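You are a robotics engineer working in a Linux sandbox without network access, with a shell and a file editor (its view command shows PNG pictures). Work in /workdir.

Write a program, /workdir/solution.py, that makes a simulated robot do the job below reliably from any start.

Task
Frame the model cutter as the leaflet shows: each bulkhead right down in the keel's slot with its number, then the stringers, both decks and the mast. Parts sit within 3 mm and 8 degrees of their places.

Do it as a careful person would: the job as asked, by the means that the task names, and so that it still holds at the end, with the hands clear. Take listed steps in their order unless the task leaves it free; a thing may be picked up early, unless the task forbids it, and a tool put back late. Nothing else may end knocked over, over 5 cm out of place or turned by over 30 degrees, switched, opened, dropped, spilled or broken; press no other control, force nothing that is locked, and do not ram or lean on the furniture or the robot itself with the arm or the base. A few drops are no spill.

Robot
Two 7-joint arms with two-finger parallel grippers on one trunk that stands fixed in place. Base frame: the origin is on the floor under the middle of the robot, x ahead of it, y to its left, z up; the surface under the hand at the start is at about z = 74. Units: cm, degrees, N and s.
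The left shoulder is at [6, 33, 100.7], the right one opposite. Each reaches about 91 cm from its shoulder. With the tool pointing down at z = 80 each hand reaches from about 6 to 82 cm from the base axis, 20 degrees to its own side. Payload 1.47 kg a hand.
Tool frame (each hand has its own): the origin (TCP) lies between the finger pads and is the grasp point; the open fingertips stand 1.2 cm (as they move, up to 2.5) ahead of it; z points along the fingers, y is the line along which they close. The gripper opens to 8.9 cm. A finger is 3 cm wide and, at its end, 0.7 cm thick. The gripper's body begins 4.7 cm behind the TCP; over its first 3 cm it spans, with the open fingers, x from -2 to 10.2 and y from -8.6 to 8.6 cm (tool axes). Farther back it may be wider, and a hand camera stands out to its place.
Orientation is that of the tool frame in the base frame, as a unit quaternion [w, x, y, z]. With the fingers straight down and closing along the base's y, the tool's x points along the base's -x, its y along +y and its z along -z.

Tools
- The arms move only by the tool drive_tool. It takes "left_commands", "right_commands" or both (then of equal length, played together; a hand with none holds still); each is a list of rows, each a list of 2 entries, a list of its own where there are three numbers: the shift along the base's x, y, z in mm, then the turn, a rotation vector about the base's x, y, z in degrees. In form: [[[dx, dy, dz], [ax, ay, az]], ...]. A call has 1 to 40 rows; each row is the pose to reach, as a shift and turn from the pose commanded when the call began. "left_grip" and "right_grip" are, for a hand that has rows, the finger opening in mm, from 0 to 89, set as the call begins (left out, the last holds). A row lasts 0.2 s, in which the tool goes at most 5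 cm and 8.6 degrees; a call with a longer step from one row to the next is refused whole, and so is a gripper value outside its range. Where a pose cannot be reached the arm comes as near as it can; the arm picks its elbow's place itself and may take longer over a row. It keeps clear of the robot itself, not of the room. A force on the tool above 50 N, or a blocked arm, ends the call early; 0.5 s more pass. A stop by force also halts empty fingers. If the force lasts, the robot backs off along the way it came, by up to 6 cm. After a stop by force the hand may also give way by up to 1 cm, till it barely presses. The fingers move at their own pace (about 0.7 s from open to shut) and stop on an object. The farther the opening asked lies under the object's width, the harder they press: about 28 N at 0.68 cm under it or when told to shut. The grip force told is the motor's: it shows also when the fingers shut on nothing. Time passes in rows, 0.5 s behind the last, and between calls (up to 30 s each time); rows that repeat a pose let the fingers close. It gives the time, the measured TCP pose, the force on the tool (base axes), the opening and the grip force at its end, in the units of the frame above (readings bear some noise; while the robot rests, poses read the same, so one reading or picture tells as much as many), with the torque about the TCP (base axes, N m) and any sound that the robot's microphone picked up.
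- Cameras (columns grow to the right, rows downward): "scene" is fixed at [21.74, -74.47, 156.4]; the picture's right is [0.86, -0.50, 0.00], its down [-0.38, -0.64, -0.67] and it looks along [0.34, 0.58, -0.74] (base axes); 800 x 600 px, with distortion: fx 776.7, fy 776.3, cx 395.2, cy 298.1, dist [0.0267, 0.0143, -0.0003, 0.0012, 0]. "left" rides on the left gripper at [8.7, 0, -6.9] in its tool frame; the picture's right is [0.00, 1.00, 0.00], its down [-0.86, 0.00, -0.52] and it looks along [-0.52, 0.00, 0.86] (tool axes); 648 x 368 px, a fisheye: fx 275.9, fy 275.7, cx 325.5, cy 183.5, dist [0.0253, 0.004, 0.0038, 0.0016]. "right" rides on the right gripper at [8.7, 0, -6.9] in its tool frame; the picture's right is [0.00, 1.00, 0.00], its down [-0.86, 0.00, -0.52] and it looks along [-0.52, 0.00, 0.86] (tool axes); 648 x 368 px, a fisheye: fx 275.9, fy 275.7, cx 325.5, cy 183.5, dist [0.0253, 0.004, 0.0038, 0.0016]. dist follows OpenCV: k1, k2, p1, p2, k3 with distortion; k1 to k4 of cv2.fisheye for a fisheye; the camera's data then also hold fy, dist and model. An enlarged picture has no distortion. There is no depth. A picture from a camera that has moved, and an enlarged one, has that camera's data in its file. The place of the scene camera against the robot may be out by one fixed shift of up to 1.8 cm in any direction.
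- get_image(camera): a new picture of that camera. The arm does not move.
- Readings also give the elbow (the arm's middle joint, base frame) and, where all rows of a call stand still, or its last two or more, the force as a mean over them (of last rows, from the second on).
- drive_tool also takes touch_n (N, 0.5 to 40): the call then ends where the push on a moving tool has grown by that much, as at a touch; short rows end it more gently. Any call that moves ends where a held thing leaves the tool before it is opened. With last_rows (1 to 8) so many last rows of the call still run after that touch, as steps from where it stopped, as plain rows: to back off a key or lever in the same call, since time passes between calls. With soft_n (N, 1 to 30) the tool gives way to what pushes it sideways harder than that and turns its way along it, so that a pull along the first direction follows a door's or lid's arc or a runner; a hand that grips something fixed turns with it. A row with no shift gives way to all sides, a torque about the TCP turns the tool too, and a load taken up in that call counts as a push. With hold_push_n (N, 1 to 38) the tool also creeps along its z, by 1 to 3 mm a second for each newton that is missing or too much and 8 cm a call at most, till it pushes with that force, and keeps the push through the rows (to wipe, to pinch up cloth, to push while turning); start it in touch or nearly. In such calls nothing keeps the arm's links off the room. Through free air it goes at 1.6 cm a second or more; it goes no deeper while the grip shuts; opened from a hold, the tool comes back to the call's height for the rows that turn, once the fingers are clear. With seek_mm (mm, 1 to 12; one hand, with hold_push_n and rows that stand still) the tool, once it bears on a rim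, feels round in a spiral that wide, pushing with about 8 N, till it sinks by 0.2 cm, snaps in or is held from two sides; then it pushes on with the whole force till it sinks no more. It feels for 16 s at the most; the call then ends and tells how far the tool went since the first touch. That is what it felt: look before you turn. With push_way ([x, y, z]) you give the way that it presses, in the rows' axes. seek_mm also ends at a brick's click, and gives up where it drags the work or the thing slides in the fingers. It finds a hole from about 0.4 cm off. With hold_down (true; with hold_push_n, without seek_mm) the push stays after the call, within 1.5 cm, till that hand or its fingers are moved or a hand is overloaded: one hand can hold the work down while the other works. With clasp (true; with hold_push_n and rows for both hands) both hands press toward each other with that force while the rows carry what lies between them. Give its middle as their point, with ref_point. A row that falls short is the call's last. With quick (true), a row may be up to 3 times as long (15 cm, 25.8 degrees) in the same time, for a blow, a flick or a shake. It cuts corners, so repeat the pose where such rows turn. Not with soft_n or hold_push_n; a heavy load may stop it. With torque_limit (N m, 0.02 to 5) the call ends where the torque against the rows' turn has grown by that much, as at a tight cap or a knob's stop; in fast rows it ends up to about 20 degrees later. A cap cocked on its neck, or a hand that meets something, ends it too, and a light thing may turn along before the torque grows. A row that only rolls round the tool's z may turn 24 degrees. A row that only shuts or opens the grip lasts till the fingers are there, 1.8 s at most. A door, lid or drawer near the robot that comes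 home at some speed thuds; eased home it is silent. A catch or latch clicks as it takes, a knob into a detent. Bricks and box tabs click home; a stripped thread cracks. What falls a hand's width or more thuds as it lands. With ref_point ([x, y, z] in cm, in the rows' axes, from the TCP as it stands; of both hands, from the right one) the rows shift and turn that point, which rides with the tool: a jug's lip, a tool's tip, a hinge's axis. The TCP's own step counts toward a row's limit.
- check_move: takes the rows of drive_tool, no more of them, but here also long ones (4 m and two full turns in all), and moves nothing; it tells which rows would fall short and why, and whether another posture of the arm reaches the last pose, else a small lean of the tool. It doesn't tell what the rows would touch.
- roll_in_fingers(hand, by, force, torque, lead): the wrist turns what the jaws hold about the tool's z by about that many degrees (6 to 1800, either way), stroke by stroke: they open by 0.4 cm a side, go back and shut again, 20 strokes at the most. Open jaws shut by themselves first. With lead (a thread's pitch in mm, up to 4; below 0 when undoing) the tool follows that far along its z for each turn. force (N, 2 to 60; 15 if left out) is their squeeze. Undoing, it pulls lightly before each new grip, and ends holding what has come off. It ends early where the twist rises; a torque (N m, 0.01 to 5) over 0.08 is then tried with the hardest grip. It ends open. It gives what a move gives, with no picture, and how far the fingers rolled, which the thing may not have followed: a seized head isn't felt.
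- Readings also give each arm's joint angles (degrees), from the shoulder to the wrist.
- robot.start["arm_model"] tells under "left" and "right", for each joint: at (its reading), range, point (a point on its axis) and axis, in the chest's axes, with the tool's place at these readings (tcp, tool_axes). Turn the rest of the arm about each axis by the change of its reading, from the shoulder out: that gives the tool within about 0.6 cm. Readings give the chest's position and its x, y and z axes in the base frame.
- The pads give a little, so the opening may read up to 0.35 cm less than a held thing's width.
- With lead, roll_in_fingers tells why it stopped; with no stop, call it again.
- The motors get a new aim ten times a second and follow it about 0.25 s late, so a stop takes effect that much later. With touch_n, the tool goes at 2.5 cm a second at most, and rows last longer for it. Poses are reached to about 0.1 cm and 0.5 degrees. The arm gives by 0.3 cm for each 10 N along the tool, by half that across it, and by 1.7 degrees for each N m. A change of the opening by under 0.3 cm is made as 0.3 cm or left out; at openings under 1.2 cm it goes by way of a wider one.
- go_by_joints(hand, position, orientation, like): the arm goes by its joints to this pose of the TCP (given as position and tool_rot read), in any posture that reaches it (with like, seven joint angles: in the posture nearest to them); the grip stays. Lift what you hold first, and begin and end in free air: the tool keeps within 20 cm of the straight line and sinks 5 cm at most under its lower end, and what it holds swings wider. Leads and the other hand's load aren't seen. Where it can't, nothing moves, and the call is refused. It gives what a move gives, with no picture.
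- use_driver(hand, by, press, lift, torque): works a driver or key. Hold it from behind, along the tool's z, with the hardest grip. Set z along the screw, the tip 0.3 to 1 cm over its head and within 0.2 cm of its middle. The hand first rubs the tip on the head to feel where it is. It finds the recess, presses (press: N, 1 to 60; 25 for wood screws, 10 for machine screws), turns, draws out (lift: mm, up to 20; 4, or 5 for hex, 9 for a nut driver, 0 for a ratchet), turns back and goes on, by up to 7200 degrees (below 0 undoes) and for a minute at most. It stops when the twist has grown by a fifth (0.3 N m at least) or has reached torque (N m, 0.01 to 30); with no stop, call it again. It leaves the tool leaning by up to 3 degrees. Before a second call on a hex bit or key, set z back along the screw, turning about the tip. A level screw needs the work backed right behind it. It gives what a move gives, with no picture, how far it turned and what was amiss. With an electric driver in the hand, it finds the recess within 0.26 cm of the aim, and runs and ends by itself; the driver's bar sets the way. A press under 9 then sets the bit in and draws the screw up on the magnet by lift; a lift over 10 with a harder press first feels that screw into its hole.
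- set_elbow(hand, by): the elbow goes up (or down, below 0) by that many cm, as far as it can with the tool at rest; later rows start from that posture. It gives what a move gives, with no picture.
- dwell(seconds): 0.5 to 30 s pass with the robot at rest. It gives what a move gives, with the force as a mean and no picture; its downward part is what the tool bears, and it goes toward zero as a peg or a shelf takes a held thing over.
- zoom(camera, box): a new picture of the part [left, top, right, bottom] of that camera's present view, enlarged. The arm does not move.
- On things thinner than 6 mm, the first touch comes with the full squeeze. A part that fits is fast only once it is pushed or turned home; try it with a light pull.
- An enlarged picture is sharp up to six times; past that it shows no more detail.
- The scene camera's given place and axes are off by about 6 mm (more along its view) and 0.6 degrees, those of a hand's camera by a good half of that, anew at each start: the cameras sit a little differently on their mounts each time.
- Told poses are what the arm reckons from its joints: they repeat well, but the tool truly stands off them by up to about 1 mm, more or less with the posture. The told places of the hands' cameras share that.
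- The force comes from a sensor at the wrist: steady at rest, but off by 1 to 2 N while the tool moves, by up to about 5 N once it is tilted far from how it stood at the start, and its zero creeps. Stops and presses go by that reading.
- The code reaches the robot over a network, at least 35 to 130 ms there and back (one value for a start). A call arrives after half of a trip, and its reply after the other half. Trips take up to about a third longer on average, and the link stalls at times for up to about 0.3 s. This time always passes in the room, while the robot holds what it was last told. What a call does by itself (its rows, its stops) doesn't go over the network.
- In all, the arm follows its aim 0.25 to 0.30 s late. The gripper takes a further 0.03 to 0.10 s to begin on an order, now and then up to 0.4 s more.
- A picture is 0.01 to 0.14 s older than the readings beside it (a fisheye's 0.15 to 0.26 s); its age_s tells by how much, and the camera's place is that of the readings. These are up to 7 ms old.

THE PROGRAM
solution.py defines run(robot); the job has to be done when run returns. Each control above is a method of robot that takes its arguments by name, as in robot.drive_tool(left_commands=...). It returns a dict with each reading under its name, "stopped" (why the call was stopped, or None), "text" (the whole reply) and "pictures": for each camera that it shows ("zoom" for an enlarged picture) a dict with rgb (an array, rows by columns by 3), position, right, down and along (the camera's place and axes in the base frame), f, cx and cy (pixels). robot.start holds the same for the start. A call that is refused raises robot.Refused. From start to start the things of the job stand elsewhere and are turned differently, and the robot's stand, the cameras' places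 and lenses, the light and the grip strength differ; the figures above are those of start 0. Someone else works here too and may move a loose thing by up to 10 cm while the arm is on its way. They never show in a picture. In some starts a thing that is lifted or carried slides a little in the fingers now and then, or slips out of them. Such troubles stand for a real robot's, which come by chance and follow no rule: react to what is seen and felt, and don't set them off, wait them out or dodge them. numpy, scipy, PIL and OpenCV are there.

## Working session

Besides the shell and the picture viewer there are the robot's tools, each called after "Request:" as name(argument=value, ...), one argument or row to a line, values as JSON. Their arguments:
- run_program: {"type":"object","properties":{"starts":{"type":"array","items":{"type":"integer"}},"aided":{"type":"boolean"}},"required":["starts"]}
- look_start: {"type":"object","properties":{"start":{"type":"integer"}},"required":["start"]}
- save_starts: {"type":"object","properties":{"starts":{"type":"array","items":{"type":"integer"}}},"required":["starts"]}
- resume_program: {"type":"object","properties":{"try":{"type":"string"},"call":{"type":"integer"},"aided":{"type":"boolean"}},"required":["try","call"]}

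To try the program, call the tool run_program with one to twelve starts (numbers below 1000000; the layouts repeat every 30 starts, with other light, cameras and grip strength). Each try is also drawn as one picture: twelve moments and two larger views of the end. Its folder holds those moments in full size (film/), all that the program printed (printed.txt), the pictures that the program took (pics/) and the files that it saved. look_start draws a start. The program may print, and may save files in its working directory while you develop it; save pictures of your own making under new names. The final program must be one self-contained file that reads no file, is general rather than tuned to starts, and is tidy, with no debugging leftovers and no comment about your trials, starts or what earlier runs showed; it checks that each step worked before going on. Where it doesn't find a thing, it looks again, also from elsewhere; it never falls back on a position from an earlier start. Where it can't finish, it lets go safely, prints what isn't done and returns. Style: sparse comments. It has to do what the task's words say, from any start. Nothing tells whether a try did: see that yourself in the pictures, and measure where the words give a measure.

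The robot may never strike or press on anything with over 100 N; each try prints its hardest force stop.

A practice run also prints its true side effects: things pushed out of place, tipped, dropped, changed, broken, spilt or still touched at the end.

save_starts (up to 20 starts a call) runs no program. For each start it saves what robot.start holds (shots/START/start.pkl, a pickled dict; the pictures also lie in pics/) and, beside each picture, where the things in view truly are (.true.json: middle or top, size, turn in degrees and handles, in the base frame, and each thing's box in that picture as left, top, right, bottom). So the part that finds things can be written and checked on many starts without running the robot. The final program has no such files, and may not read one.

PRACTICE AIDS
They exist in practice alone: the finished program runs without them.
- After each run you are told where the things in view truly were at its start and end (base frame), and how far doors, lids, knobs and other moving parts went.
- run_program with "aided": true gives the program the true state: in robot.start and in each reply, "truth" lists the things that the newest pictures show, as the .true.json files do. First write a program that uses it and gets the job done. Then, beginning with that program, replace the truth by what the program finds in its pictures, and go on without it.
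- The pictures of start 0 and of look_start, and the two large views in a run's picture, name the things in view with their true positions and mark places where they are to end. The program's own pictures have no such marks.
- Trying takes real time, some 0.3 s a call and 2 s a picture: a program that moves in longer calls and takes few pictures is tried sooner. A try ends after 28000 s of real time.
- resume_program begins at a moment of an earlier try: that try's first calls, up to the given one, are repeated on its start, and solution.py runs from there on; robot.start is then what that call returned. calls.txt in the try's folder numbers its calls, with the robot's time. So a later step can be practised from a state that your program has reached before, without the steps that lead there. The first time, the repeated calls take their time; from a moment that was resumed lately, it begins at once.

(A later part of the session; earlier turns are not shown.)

View /workdir/dev/m_a.png

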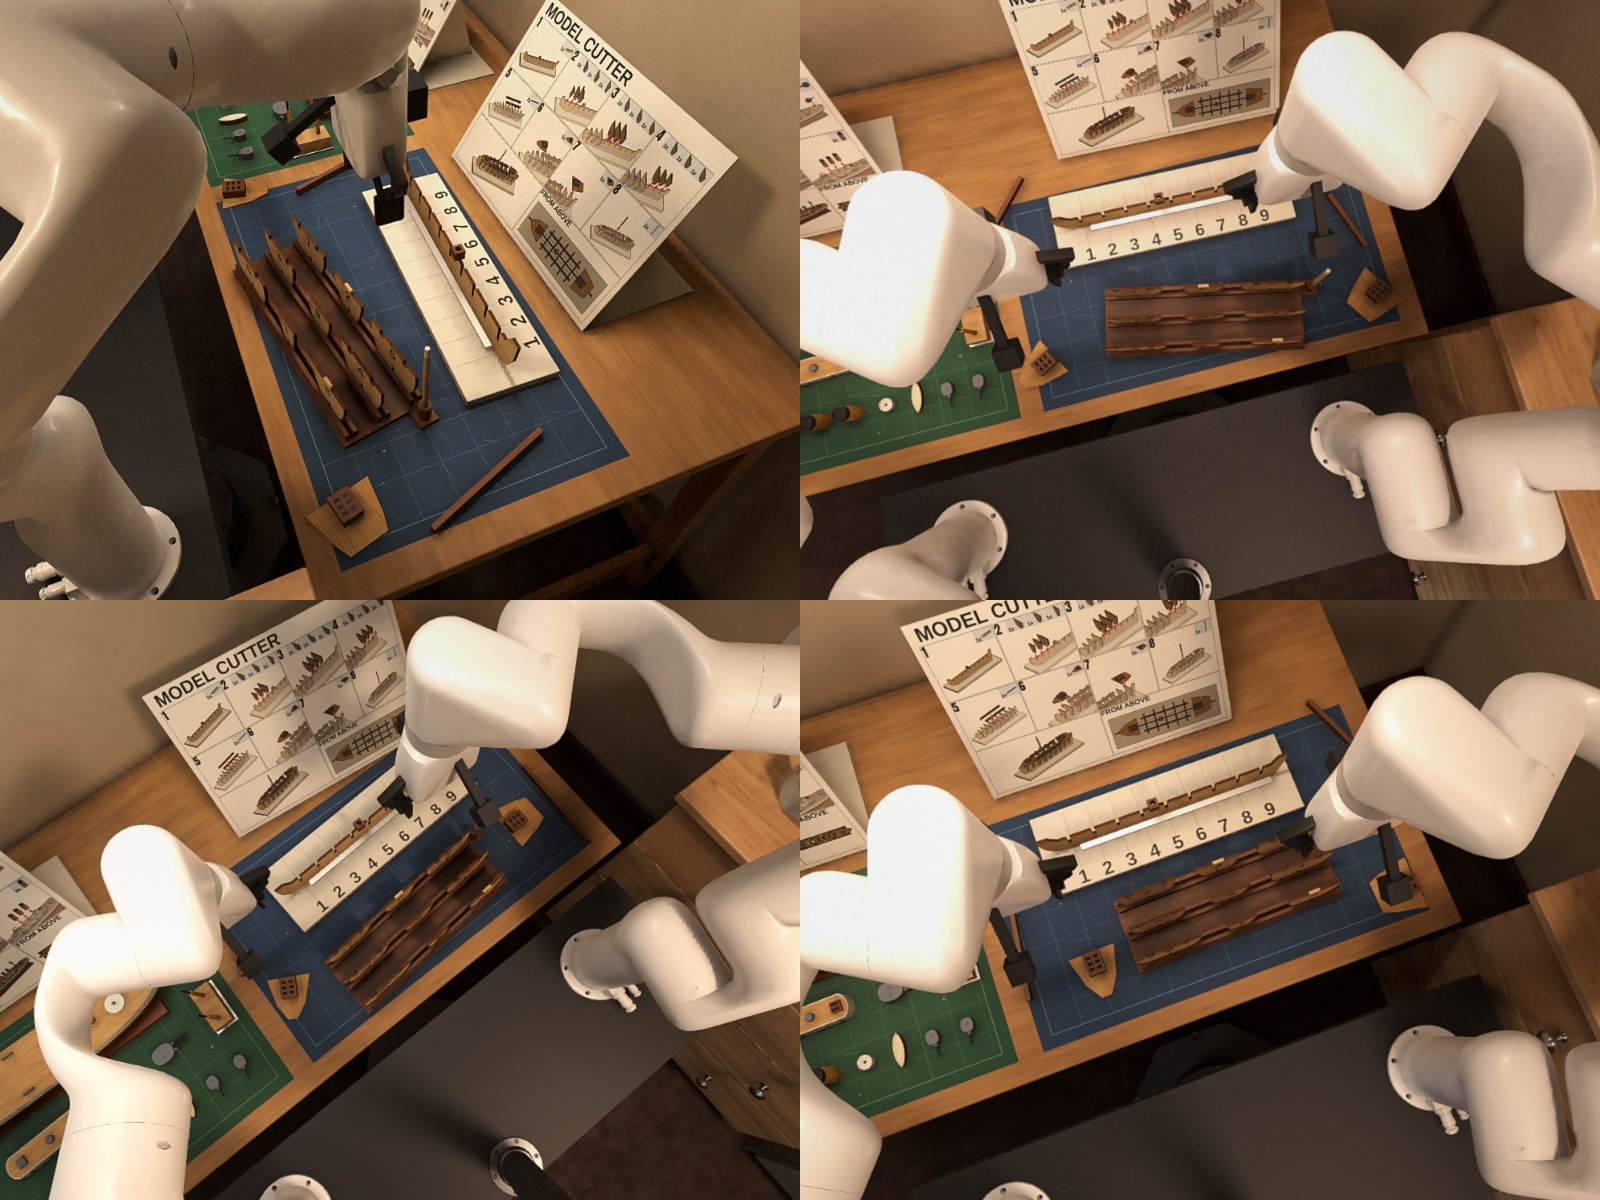

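View /workdir/dev/m_b.png

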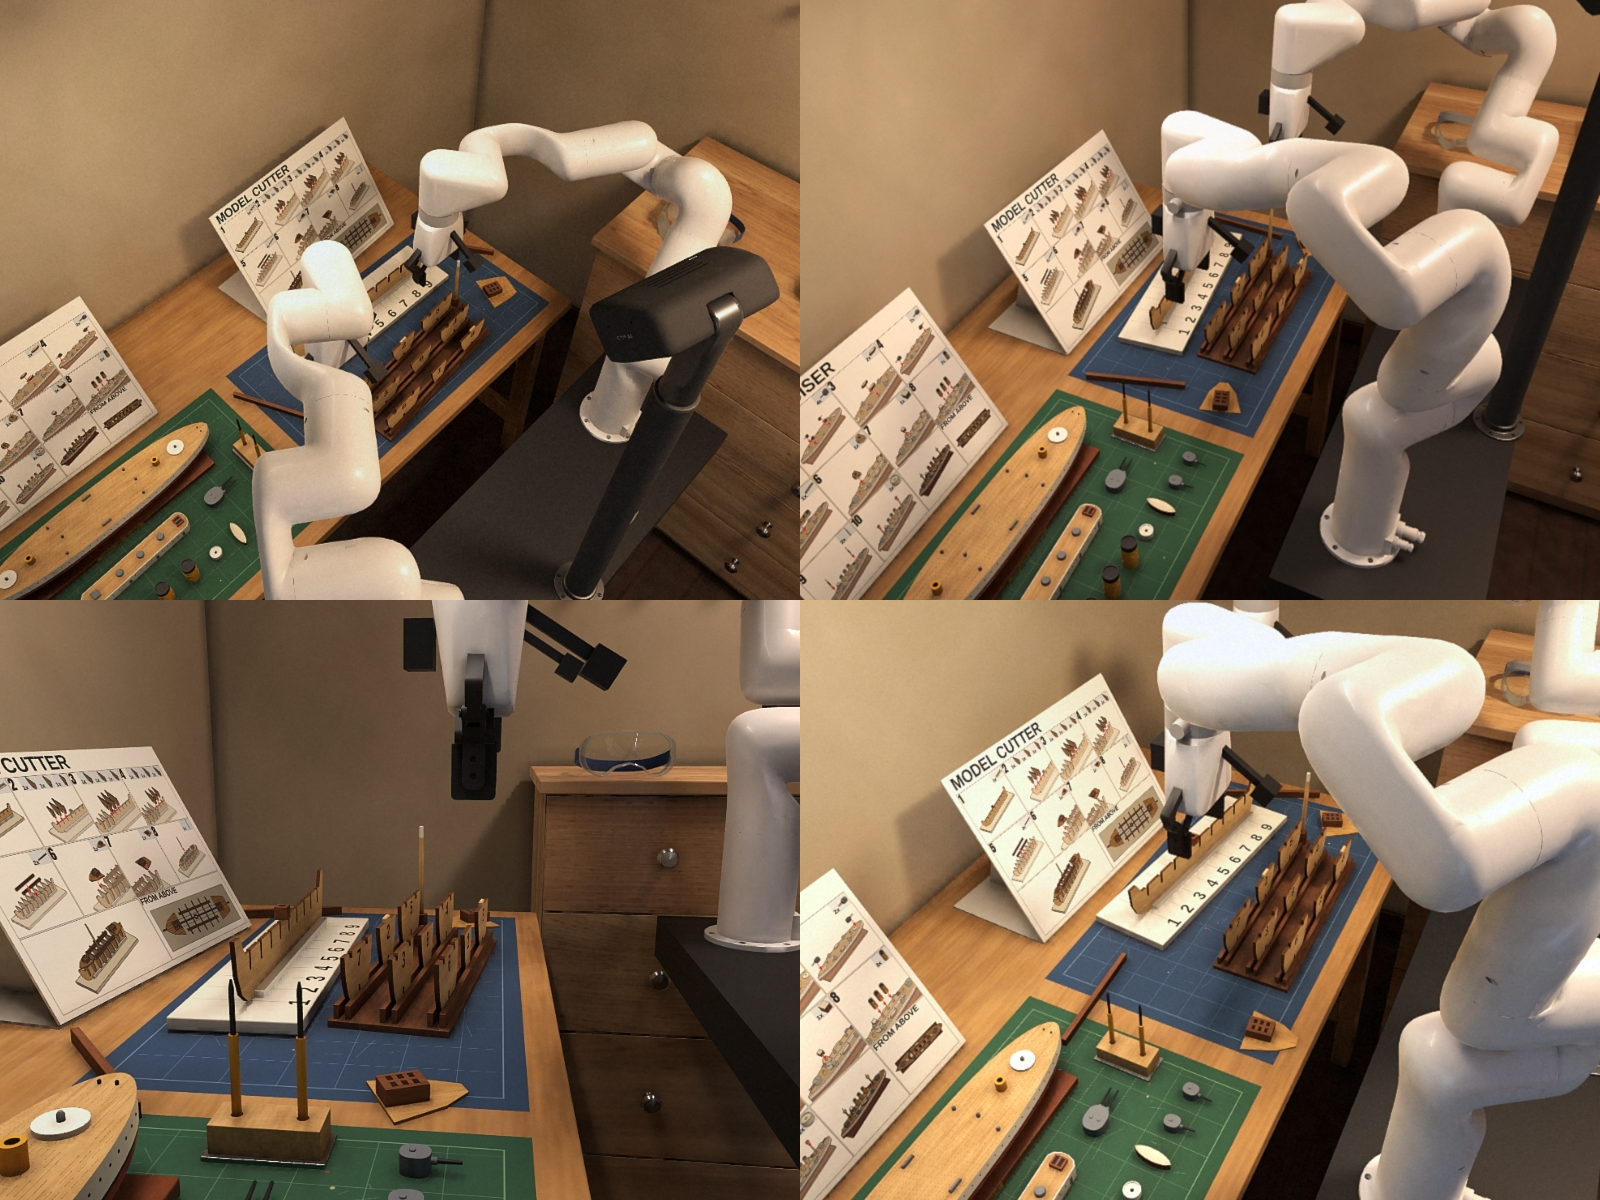

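```bash
cd /workdir; cat > solution.py <<'E'
import numpy as np, time
def run(robot):
    r=robot.zoom(camera='scene',box=[1130-800,0,650,330]) if False else None
    for box in ([30,10,130,85],):
        pass
    def z(c,b):
        r=robot.zoom(camera=c,box=b)
        p=r['pictures']
        print(c,b,{k:{a:(v if a!='rgb' else v.shape) for a,v in q.items()} for k,q in p.items()}, r.get('time'))
    z('scene',[200,0,480,170])
    z('scene',[220,20,360,100])
    z('scene',[330,10,470,90])
    z('scene',[230,70,370,160])
    z('scene',[340,55,480,140])
    z('right',[200,100,400,250])
    z('right',[270,150,378,211])
    r=robot.drive_tool(right_commands=[[[0,0,10],[0,0,0]]])
    print(r['text']); print(r.keys(), r['pictures'].keys())
E
```

```text
(no output)
```

Request:
run_program(
  starts=[2],
)

```text
start 2: the program ran to its end; ended at 2 s after 8 calls; force stops 0; side effects: none; picture: runs/004_start2/film.png
truly, at the start (base frame, cm): cutter keel middle [53.2, -13.7, 78.6], turned -91.0 degrees; number one bulkhead middle [27.5, -13.4, 77.6], turned -102.0 degrees; number two bulkhead middle [36.9, -15.3, 78.1], turned -102.0 degrees; number three bulkhead middle [34.6, -2.8, 78.0], turned -102.0 degrees; number four bulkhead middle [29.8, -25.9, 78.0], turned -102.0 degrees; number five bulkhead middle [34.5, -26.9, 78.0], turned -102.0 degrees; number six bulkhead middle [29.9, -1.8, 78.0], turned -102.0 degrees; number seven bulkhead middle [39.3, -3.8, 77.9], turned -102.0 degrees; number eight bulkhead middle [25.1, -24.9, 78.1], turned -102.0 degrees; number nine bulkhead middle [32.2, -14.4, 77.5], turned -102.0 degrees; stringer middle [58.4, 17.7, 74.7], turned -40.0 degrees; stringer middle [46.6, -42.7, 74.7], turned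 19.0 degrees; pointed fore deck middle [30.6, 16.2, 74.9], turned -61.0 degrees; blunt aft deck middle [28.4, -44.2, 74.9], turned 122.0 degrees; wooden mast middle [33.0, -33.9, 82.3], turned 78.0 degrees; mast middle [39.4, 24.8, 80.5], turned -90.0 degrees
truly, at the end (base frame, cm): cutter keel middle [53.2, -13.7, 78.6], turned -91.0 degrees; number one bulkhead middle [27.5, -13.4, 77.6], turned -102.0 degrees; number two bulkhead middle [36.9, -15.3, 78.1], turned -102.0 degrees; number three bulkhead middle [34.6, -2.8, 78.0], turned -102.0 degrees; number four bulkhead middle [29.8, -25.9, 78.0], turned -102.0 degrees; number five bulkhead middle [34.5, -26.9, 78.0], turned -102.0 degrees; number six bulkhead middle [29.9, -1.8, 78.0], turned -102.0 degrees; number seven bulkhead middle [39.3, -3.8, 77.9], turned -102.0 degrees; number eight bulkhead middle [25.1, -24.9, 78.1], turned -102.0 degrees; number nine bulkhead middle [32.2, -14.4, 77.5], turned -102.0 degrees; stringer middle [58.4, 17.7, 74.7], turned -40.0 degrees; stringer middle [46.6, -42.7, 74.7], turned 19.0 degrees; pointed fore deck middle [30.6, 16.2, 74.9], turned -61.0 degrees; blunt aft deck middle [28.4, -44.2, 74.9], turned 122.0 degrees; wooden mast middle [33.0, -33.9, 82.3], turned 78.0 degrees; mast middle [39.4, 24.8, 80.5], turned -90.0 degrees
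.9, 'cx': 373.3, 'cy': 1715.9, 'age_s': 0.025, 'rgb': (602, 800, 3)}} None
scene [230, 70, 370, 160] {'zoom': {'position': array([ 22.88, -10.85, 177.42]), 'right': array([-0.2538, -0.9673,  0.    ]), 'down': array([-0.9585,  0.2515, -0.1343]), 'along': array([ 0.1299, -0.0341, -0.9909]), 'f': 3310.2, 'cx': 944.1, 'cy': 1346.1, 'age_s': 0.028, 'rgb': (602, 800, 3)}} None
scene [340, 55, 480, 140] {'zoom': {'position': array([ 22.88, -10.85, 177.42]), 'right': array([-0.2538, -0.9673,  0.    ]), 'down': array([-0.9585,  0.2515, -0.1343]), 'along': array([ 0.1299, -0.0341, -0.9909]), 'f': 3310.2, 'cx': 315.8, 'cy': 1445.8, 'age_s': 0.022, 'rgb': (602, 800, 3)}} None
right [200, 100, 400, 250] {'zoom': {'position': array([ 33.13, -27.06, 114.17]), 'right': array([ 3.0e-04,  1.0e+00, -1.2e-03]), 'down': array([8.564e-01, 4.000e-04, 5.162e-01]), 'along': array([ 0.5162, -0.0011, -0.8564]), 'f': 824.2, 'cx': 413.1, 'cy': 353.0, 'age_s': 0.181, 'rgb': (648, 648, 3)}} None
right [270, 150, 378, 211] {'zoom': {'position': array([ 33.13, -27.06, 114.17]), 'right': array([ 3.0e-04,  1.0e+00, -1.2e-03]), 'down': array([8.564e-01, 4.000e-04, 5.162e-01]), 'along': array([ 0.5162, -0.0011, -0.8564]), 'f': 1628.9, 'cx': 333.0, 'cy': 341.8, 'age_s': 0.188, 'rgb': (648, 648, 3)}} None
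time: 2.0
left_position: [38.32, 7.87, 108.99]
left_tool_rot: [0.0, -0.001, 1.0, 0.0]
left_ft_force: [0.0, 0.0, -0.1]
left_ft_torque: [-0.01, 0.0, 0.0]
left_gripper_width: 8.88
left_finger_force: 0.0
left_joint angles: [39.8, -13.3, -1.6, 110.7, -0.4, 82.6, -141.7]
left_elbow: [4.8, 34.2, 130.4]
right_position: [41.86, -27.08, 108.26]
right_tool_rot: [0.0, 0.0, 1.0, 0.0]
right_ft_force: [0.1, 0.1, 0.1]
right_ft_torque: [-0.02, 0.02, 0.0]
right_gripper_width: 8.88
right_finger_force: 0.0
right_joint angles: [87.5, -47.0, -50.6, 117.2, -34.7, 95.8, -136.1]
right_elbow: [9.19, -52.3, 123.09]
right joints allow a turn about the tool's z of: [350.0, -80.0]
chest position: [0.02, -0.02, 100.71]
chest axes: [[1.0, 0.0, 0.0], [0.0, 1.0, 0.0], [0.0, 0.0, 1.0]]
dict_keys(['stopped', 'text', 'time', 'left_position', 'left_tool_rot', 'left_ft_force', 'left_ft_torque', 'left_gripper_width', 'left_finger_force', 'left_joint angles', 'left_elbow', 'right_position', 'right_tool_rot', 'right_ft_force', 'right_ft_torque', 'right_gripper_width', 'right_finger_force', 'right_joint angles', 'right_elbow', "right joints allow a turn about the tool's z of", 'chest position', 'chest axes', 'pictures']) dict_keys([])
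```

```bash
cd /workdir; ls runs/004_start2 runs/004_start2/pics; cat runs/004_start2/calls.txt; head -c 1500 runs/004_start2/printed.txt
```

```text
runs/004_start2:
calls.txt
film
film.png
pics
printed.txt
solution.py

runs/004_start2/pics:
000_left.json
000_left.png
000_right.json
000_right.png
000_scene.json
000_scene.png
001_zoom.json
001_zoom.png
002_zoom.json
002_zoom.png
003_zoom.json
003_zoom.png
004_zoom.json
004_zoom.png
005_zoom.json
005_zoom.png
006_zoom.json
006_zoom.png
007_zoom.json
007_zoom.png
1 0.1 s zoom
2 0.2 s zoom
3 0.5 s zoom
4 0.7 s zoom
5 0.8 s zoom
6 1.0 s zoom
7 1.1 s zoom
8 2.0 s drive_tool
scene [200, 0, 480, 170] {'zoom': {'position': array([ 22.88, -10.85, 177.42]), 'right': array([-0.2538, -0.9673,  0.    ]), 'down': array([-0.9585,  0.2515, -0.1343]), 'along': array([ 0.1299, -0.0341, -0.9909]), 'f': 1655.5, 'cx': 557.6, 'cy': 863.5, 'age_s': 0.025, 'rgb': (602, 800, 3)}} None
scene [220, 20, 360, 100] {'zoom': {'position': array([ 22.88, -10.85, 177.42]), 'right': array([-0.2538, -0.9673,  0.    ]), 'down': array([-0.9585,  0.2515, -0.1343]), 'along': array([ 0.1299, -0.0341, -0.9909]), 'f': 3317.8, 'cx': 1001.5, 'cy': 1660.5, 'age_s': 0.032, 'rgb': (602, 800, 3)}} None
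scene [330, 10, 470, 90] {'zoom': {'position': array([ 22.88, -10.85, 177.42]), 'right': array([-0.2538, -0.9673,  0.    ]), 'down': array([-0.9585,  0.2515, -0.1343]), 'along': array([ 0.1299, -0.0341, -0.9909]), 'f': 3313.9, 'cx': 373.3, 'cy': 1715.9, 'age_s': 0.025, 'rgb': (602, 800, 3)}} None
scene [230, 70, 370, 160] {'zoom': {'position': array([ 22.88, -10.85, 177.42]), 'right': array([-0.2538, -0.9673,  0.    ]), 'down': array([-0.9585,  0.2515, -0.1343]), 'along': array([ 0.1299, -0.0341, -0.9909]), 'f': 3310.2, 'cx': 944.1, 'cy': 1346.1, 'age_s': 0.028, 'rgb': (602, 800, 3)}} None
scene [340, 55, 480, 140] {'zoom': {'position': array([ 22.88, -10.85, 177.42]), 'right': array([-0.2538, -0.9673,  0.    ]), 'down': array([-0.9585,  0.2515, -0.1343]), 'along': array([ 0.1299, -0.0341, -0.9909]), 'f': 3310.2, 'cx': 315.8, 'cy': 1445.8, 'age_s': 0.022, 'rgb': (602, 800, 3)}} None
right [
```

View /workdir/runs/004_start2/film.png

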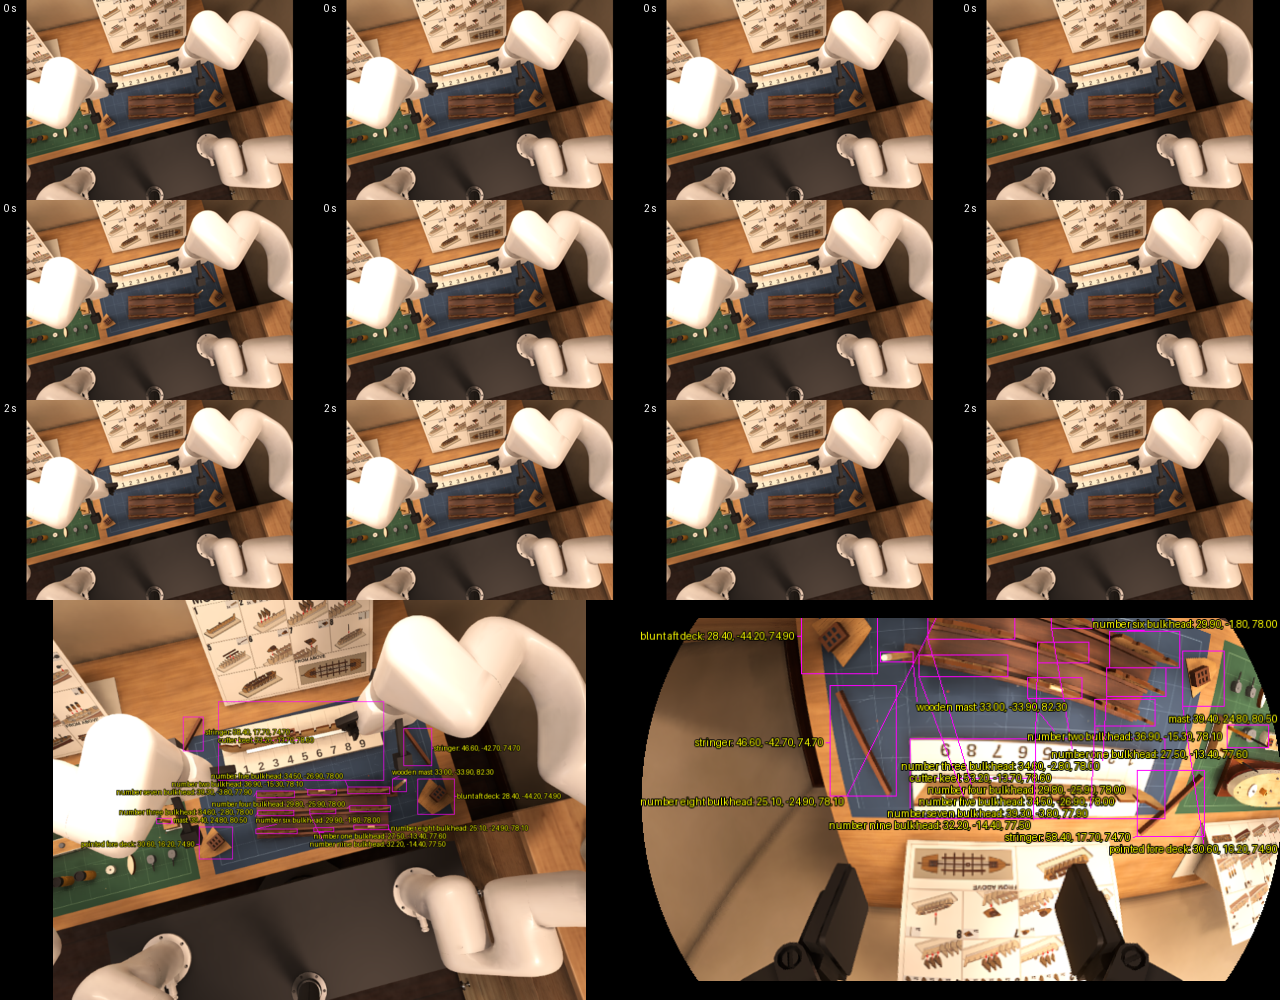

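```bash
cd /workdir; cat > dev/mont.py <<'E'
import sys
from PIL import Image
out=sys.argv[1]; cols=int(sys.argv[2]); fs=sys.argv[3:]
ims=[Image.open(f).convert('RGB') for f in fs]
w=max(i.width for i in ims);h=max(i.height for i in ims)
rows=(len(ims)+cols-1)//cols
W=Image.new('RGB',(w*cols,h*rows))
for k,i in enumerate(ims): W.paste(i,((k%cols)*w,(k//cols)*h))
if W.width>2000: W=W.resize((2000,int(W.height*2000/W.width)),Image.LANCZOS)
W.save(out)
E
P=runs/004_start2/pics; python3 dev/mont.py dev/m.png 2 $P/00[2-5]_zoom.png
```

```text
(no output)
```

View /workdir/dev/m.png

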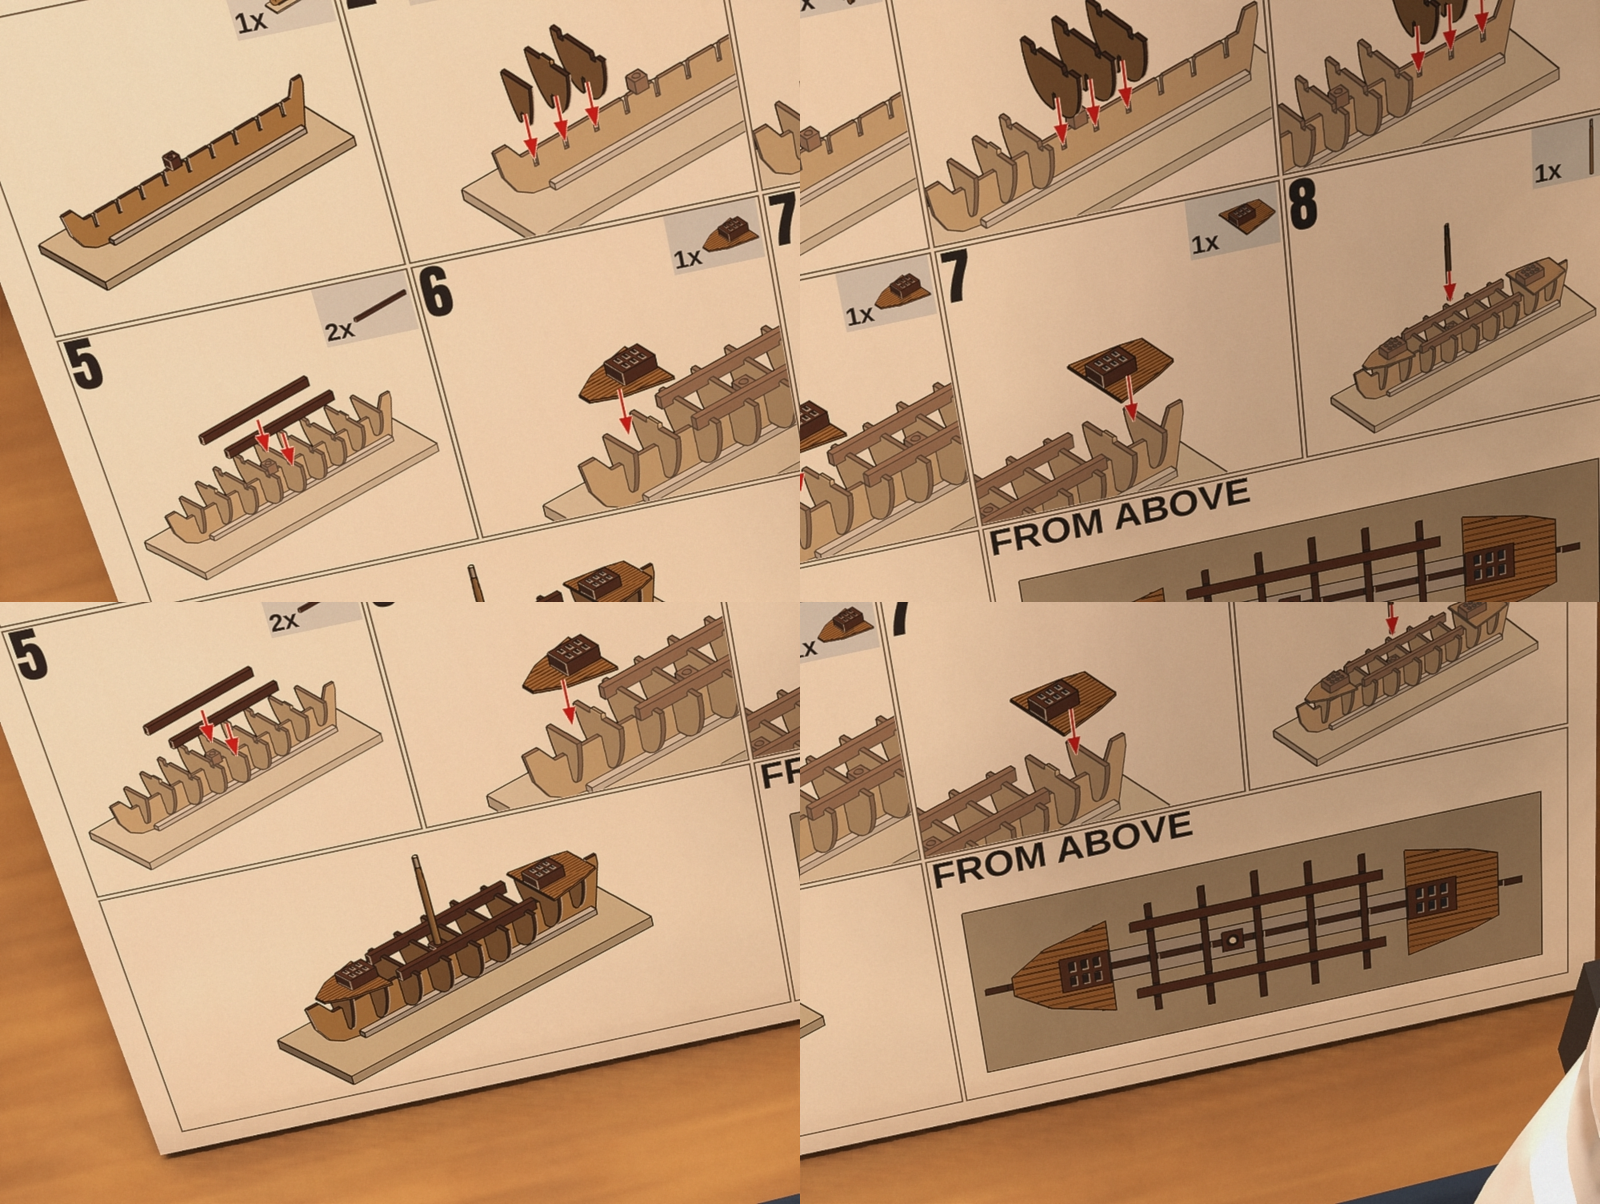

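```bash
cd /workdir; cat > dev/lib0.py <<'E'
import numpy as np, cv2, pickle, os, time
from scipy.spatial.transform import Rotation as Rot
A=np.array
def rot(axis,deg): return Rot.from_rotvec(np.radians(deg)*A(axis,float)/np.linalg.norm(axis)).as_matrix()
def down(yaw=0,pitch=0,roll=0):
    return rot([0,0,1],yaw)@rot([0,1,0],-pitch)@rot([1,0,0],roll)@np.diag([-1.,1,-1])
CAM=A([8.7,0,-6.9]); CAM_ALONG=A([-.517,0,.856])
class Bot:
    def __init__(s,robot):
        s.r=robot; s.last=robot.start; s.n=0; s.log=[]
    def pose(s,h):
        w,x,y,z=s.last[h+'_tool_rot']
        return A(s.last[h+'_position'],float),Rot.from_quat([x,y,z,w]).as_matrix()
    def rows(s,h,p,R,step=4.,turn=8.):
        p0,R0=s.pose(h)
        d=A(p,float)-p0; rv=np.degrees(Rot.from_matrix(R@R0.T).as_rotvec())
        n=int(max(1,np.ceil(np.linalg.norm(d)/step),np.ceil(np.linalg.norm(rv)/turn)))
        return [[(d*10*k/n).tolist(),(rv*k/n).tolist()] for k in range(1,n+1)]
    def move(s,h,p,R=None,step=4.,turn=8.,grip=None,hold=1,**kw):
        if R is None: R=s.pose(h)[1]
        while True:
            rows=s.rows(h,p,R,step,turn)
            more=len(rows)+hold>40
            rows=rows[:40] if more else rows+[rows[-1]]*hold
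            a={h+'_commands':rows}
            if grip is not None: a[h+'_grip']=grip
            s.last=s.r.drive_tool(**a,**kw)
            if not more or s.last['stopped']: break
        q,Q=s.pose(h)
        print('move',h,np.round(p,2),'err',np.round(q-p,2),np.degrees(Rot.from_matrix(Q@R.T).as_rotvec()).round(2),'F',s.last[h+'_ft_force'],'w',s.last[h+'_gripper_width'],s.last[h+'_finger_force'],s.last['stopped'],'t',s.last['time'])
        return s.last
    def aim(s,h,target,dist,yaw,pitch=0,**kw):
        R=down(yaw,pitch)
        s.move(h,A(target)-R@(CAM+dist*CAM_ALONG),R,**kw)
    def keep(s,tag,h,pic):
        s.n+=1
        s.log.append(dict(tag=tag,hand=h,pic=pic,read={k:v for k,v in s.last.items() if k not in('pictures','text')}))
        print('pic',s.n,tag)
        return pic
    def shot(s,h,tag=''):
        return s.keep(tag,h,s.r.get_image(camera=h)['pictures'][h])
    def zoom(s,h,half,c=(325,183),tag=''):
        box=[int(c[0]-half),int(c[1]-half),int(c[0]+half),int(c[1]+half)]
        return s.keep(tag,h,s.r.zoom(camera=h,box=box)['pictures']['zoom'])
    def save(s): pickle.dump(s.log,open('log.pkl','wb'))
E
cat > dev/e1.py <<'E'
def run(robot):
    print(os.getcwd(), os.path.exists('/workdir/dev'))
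    b=Bot(robot)
    b.move('left',[35,40,110],down(0))
    h='right'
    K=A([57.6,-9.0,79])
    b.move(h,[45,-20,108],down(0))
    for y in (-13,0,13):
        b.aim(h,K+[0,y,0],26,0,-10)
        b.zoom(h,100,tag='keeltop')
    for y in (13,0,-13):
        b.aim(h,K+[0,y,0],27,0,30)
        b.zoom(h,100,tag='keelside')
    C=A([41.1,-13.5,79])
    b.move(h,[45,-20,105],down(0))
    for y in (-13,0,12):
        b.aim(h,C+[0,y,0],27,0,15)
        b.zoom(h,100,tag='rack')
    b.move(h,[45,-20,105],down(0))
    b.aim(h,[33.2,-39.4,75],26,0,-10); b.zoom(h,70,tag='aft')
    b.aim(h,[46.3,-32.4,80],33,0,10); b.zoom(h,90,tag='mast')
    b.move(h,[45,-20,105],down(0))
    b.aim(h,[36.8,9.9,75],26,0,-10); b.zoom(h,70,tag='fore')
    b.shot(h)
    b.save()
E
cat dev/lib0.py dev/e1.py > solution.py
```

```text
(no output)
```

Request:
run_program(
  starts=[29],
)

```text
start 29: the program ran to its end; ended at 34 s after 30 calls; force stops 0; side effects: goggles was pushed out of place; picture: runs/005_start29/film.png
truly, at the start (base frame, cm): cutter keel middle [57.6, -9.0, 78.6], turned -90.0 degrees; number one bulkhead middle [36.3, -13.6, 77.6], turned -89.0 degrees; number two bulkhead middle [45.9, -13.4, 78.1], turned -89.0 degrees; number three bulkhead middle [40.8, -1.7, 78.0], turned -89.0 degrees; number four bulkhead middle [41.4, -25.3, 78.0], turned -89.0 degrees; number five bulkhead middle [46.2, -25.2, 78.0], turned -89.0 degrees; number six bulkhead middle [36.0, -1.8, 78.0], turned -89.0 degrees; number seven bulkhead middle [45.6, -1.6, 77.9], turned -89.0 degrees; number eight bulkhead middle [36.6, -25.4, 78.1], turned -89.0 degrees; number nine bulkhead middle [41.1, -13.5, 77.5], turned -89.0 degrees; stringer middle [46.0,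 20.3, 74.7], turned 174.0 degrees; stringer middle [59.6, -41.8, 74.7], turned 22.0 degrees; pointed fore deck middle [36.8, 9.9, 74.9], turned 2.0 degrees; blunt aft deck middle [33.2, -39.4, 74.9], turned 92.0 degrees; wooden mast middle [46.3, -32.4, 82.3], turned 91.0 degrees; mast middle [44.4, 29.8, 80.5], turned -90.0 degrees
truly, at the end (base frame, cm): cutter keel middle [57.6, -9.0, 78.6], turned -90.0 degrees; number one bulkhead middle [36.3, -13.6, 77.6], turned -89.0 degrees; number two bulkhead middle [45.9, -13.4, 78.1], turned -89.0 degrees; number three bulkhead middle [40.8, -1.7, 78.0], turned -89.0 degrees; number four bulkhead middle [41.4, -25.3, 78.0], turned -89.0 degrees; number five bulkhead middle [46.2, -25.2, 78.0], turned -89.0 degrees; number six bulkhead middle [36.0, -1.8, 78.0], turned -89.0 degrees; number seven bulkhead middle [45.6, -1.6, 77.9], turned -89.0 degrees; number eight bulkhead middle [36.6, -25.4, 78.1], turned -89.0 degrees; number nine bulkhead middle [41.1, -13.5, 77.5], turned -89.0 degrees; stringer middle [46.0, 20.3, 74.7], turned 174.0 degrees; stringer middle [59.6, -41.8, 74.7], turned 22.0 degrees; pointed fore deck middle [36.8, 9.9, 74.9], turned 2.0 degrees; blunt aft deck middle [33.2, -39.4, 74.9], turned 92.0 degrees; wooden mast middle [46.3, -32.4, 82.3], turned 91.0 degrees; mast middle [44.4, 29.8, 80.5], turned -90.0 degrees
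/workdir/runs/005_start29 True
move left [ 35  40 110] err [-0.04 -0.02 -0.02] [-0.11  0.   -0.11] F [0.1, -0.1, -0.1] w 8.9 0.1 None t 2.4
move right [ 45 -20 108] err [-0.03  0.    0.03] [0. 0. 0.] F [-0.5, 0.1, 0.0] w 8.9 0.1 None t 3.9
move right [ 55.6  -22.    94.95] err [ 0.01 -0.04 -0.06] [-0.25  0.1  -0.21] F [-0.4, -0.2, 0.3] w 8.9 0.1 None t 5.8
pic 1 keeltop
move right [55.6  -9.   94.95] err [0.   0.05 0.06] [ 0.25 -0.02  0.21] F [-0.5, 0.0, 0.3] w 8.9 0.0 None t 7.5
pic 2 keeltop
move right [55.6   4.   94.95] err [-0.04 -1.84 -0.09] [ 0.11 -0.02 -0.01] F [-0.2, -0.6, 0.1] w 8.9 0.1 None t 9.4
pic 3 keeltop
move right [44.94  4.   90.41] err [-0.01 -0.01  0.01] [-0.19 -0.02 -0.17] F [-0.6, 0.5, -0.1] w 8.9 0.1 None t 11.4
pic 4 keelside
move right [44.94 -9.   90.41] err [0.02 0.04 0.01] [ 0.19 -0.13  0.17] F [-0.6, 0.5, 0.0] w 8.9 0.1 None t 13.1
pic 5 keelside
move right [ 44.94 -22.    90.41] err [-0.01 -0.05  0.02] [ 0.11 -0.02  0.03] F [-1.1, 0.7, -0.6] w 8.9 0.0 None t 14.9
pic 6 keelside
move right [ 45 -20 105] err [0.03 0.07 0.  ] [0. 0. 0.] F [-0.5, 0.0, -0.1] w 8.9 0.0 None t 16.6
move right [ 31.82 -26.5   93.3 ] err [2.5  1.21 2.29] [-0.71  2.71  0.14] F [-0.5, -0.1, 0.2] w 8.9 0.0 stopped in row 6 (right hand): the arm was blocked; the commanded pose is now the measured one t 18.3
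pic 7 rack
move right [ 31.82 -13.5   93.3 ] err [ 0.05  0.03 -0.06] [-0.11  0.07 -0.01] F [-0.5, 0.1, 0.0] w 8.9 0.0 None t 20.1
pic 8 rack
move right [31.82 -1.5  93.3 ] err [-0.02  0.01  0.02] [-0.23  0.07 -0.03] F [-0.7, -0.3, 0.0] w 8.9 0.1 None t 21.6
pic 9 rack
move right [ 45 -20 105] err [-0.01 -0.15 -0.02] [0.46 0.   0.11] F [-0.6, 0.0, -0.1] w 8.9 0.0 None t 24.0
move right [ 31.2  -39.4   90.95] err [1.34 1.93 1.54] [-0.56 -1.51  0.16] F [-0.6, -0.5, 0.1] w 8.9 0.1 stopped in row 8 (right hand): the arm was blocked; the commanded pose is now the measured one t 26.9
pic 10 aft
move right [ 34.36 -32.4   99.57] err [-0.06  0.06 -0.  ] [ 0.12  0.02 -0.1 ] F [-0.8, -0.3, -0.2] w 8.9 0.1 None t 28.5
pic 11 mast
move right [ 45 -20 105] err [ 0.   -0.04  0.04] [-0.23  0.11  0.23] F [-0.9, -0.1, 0.1] w 8.9 0.0 None t 30.6
move right [34.8   9.9  90.95] err [ 0.03  0.02 -0.07] [ 0.24 -0.02  0.09] F [-0.4, 0.1, 0.1] w 8.9 0.1 None t 33.4
pic 12 fore
pic 13
```

View /workdir/runs/005_start29/film.png

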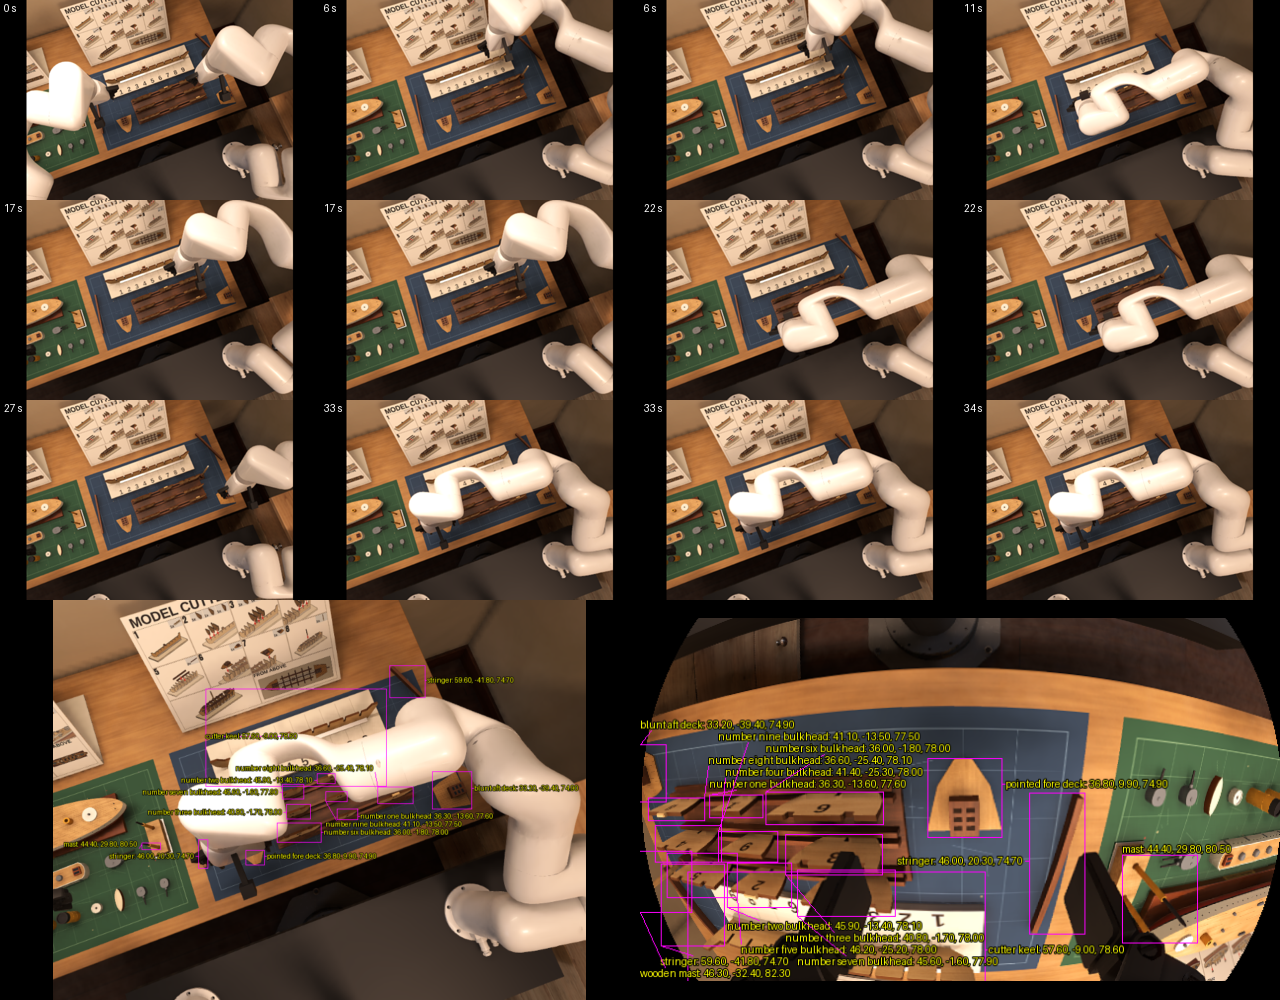

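```bash
cd /workdir; python3 -c "
import pickle
for e in pickle.load(open('runs/005_start29/log.pkl','rb')):
    r=e['read']; print(e['tag'],r['right_position'],r['right_elbow'],r['right_joint angles'])
"; ls runs/005_start29/pics runs/005_start29/film; P=runs/005_start29/pics; python3 dev/mont.py dev/m.png 3 $(ls $P/*zoom.png | head -6)
```

```text
keeltop [55.61, -22.04, 94.89] [21.9, -40.61, 124.71] [138.7, -31.0, -114.0, 97.1, -24.5, 80.5, -149.7]
keeltop [55.6, -8.95, 95.01] [26.71, -35.69, 122.01] [159.6, -38.9, -117.7, 85.6, -27.7, 83.7, -136.6]
keeltop [55.56, 2.16, 94.86] [33.4, -30.0, 111.89] [175.3, -67.4, -91.4, 63.6, -60.0, 103.5, -118.0]
keelside [44.93, 3.99, 90.42] [29.71, -37.79, 118.0] [156.0, -54.3, -87.3, 121.8, -88.1, 78.3, -78.5]
keelside [44.96, -8.96, 90.42] [24.11, -50.29, 116.79] [124.8, -59.4, -74.5, 141.1, -90.1, 75.2, -85.9]
keelside [44.93, -22.05, 90.43] [12.98, -59.63, 111.98] [94.7, -71.2, -68.1, 154.0, -91.9, 73.4, -103.3]
rack [34.32, -25.29, 95.59] [9.38, -61.29, 109.38] [89.0, -79.7, -47.8, 153.6, -59.1, 93.9, -111.8]
rack [31.87, -13.47, 93.24] [17.31, -55.2, 117.0] [107.5, -62.8, -52.1, 152.6, -60.4, 80.5, -91.7]
rack [31.8, -1.49, 93.32] [21.89, -43.19, 123.71] [132.6, -42.8, -65.4, 136.9, -56.9, 71.1, -83.5]
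aft [32.54, -37.47, 92.49] [3.0, -61.6, 108.2] [75.0, -80.5, -58.5, 145.0, -52.6, 105.5, -133.6]
mast [34.3, -32.34, 99.57] [3.0, -61.38, 108.99] [76.9, -81.2, -42.7, 148.1, -52.1, 98.8, -126.4]
fore [34.83, 9.92, 90.88] [28.6, -31.22, 120.0] [171.4, -46.9, -100.3, 102.9, -38.2, 74.8, -98.9]
 [34.83, 9.92, 90.88] [28.6, -31.22, 120.0] [171.4, -46.9, -100.3, 102.9, -38.2, 74.8, -98.9]
runs/005_start29/film:
00_0s.png
01_6s.png
02_6s.png
03_11s.png
04_17s.png
05_17s.png
06_22s.png
07_22s.png
08_27s.png
09_33s.png
10_33s.png
11_34s.png

runs/005_start29/pics:
000_left.json
000_left.png
000_right.json
000_right.png
000_scene.json
000_scene.png
005_zoom.json
005_zoom.png
007_zoom.json
007_zoom.png
009_zoom.json
009_zoom.png
012_zoom.json
012_zoom.png
014_zoom.json
014_zoom.png
016_zoom.json
016_zoom.png
020_zoom.json
020_zoom.png
022_zoom.json
022_zoom.png
025_zoom.json
025_zoom.png
029_zoom.json
029_zoom.png
031_zoom.json
031_zoom.png
035_zoom.json
035_zoom.png
036_right.json
036_right.png
```

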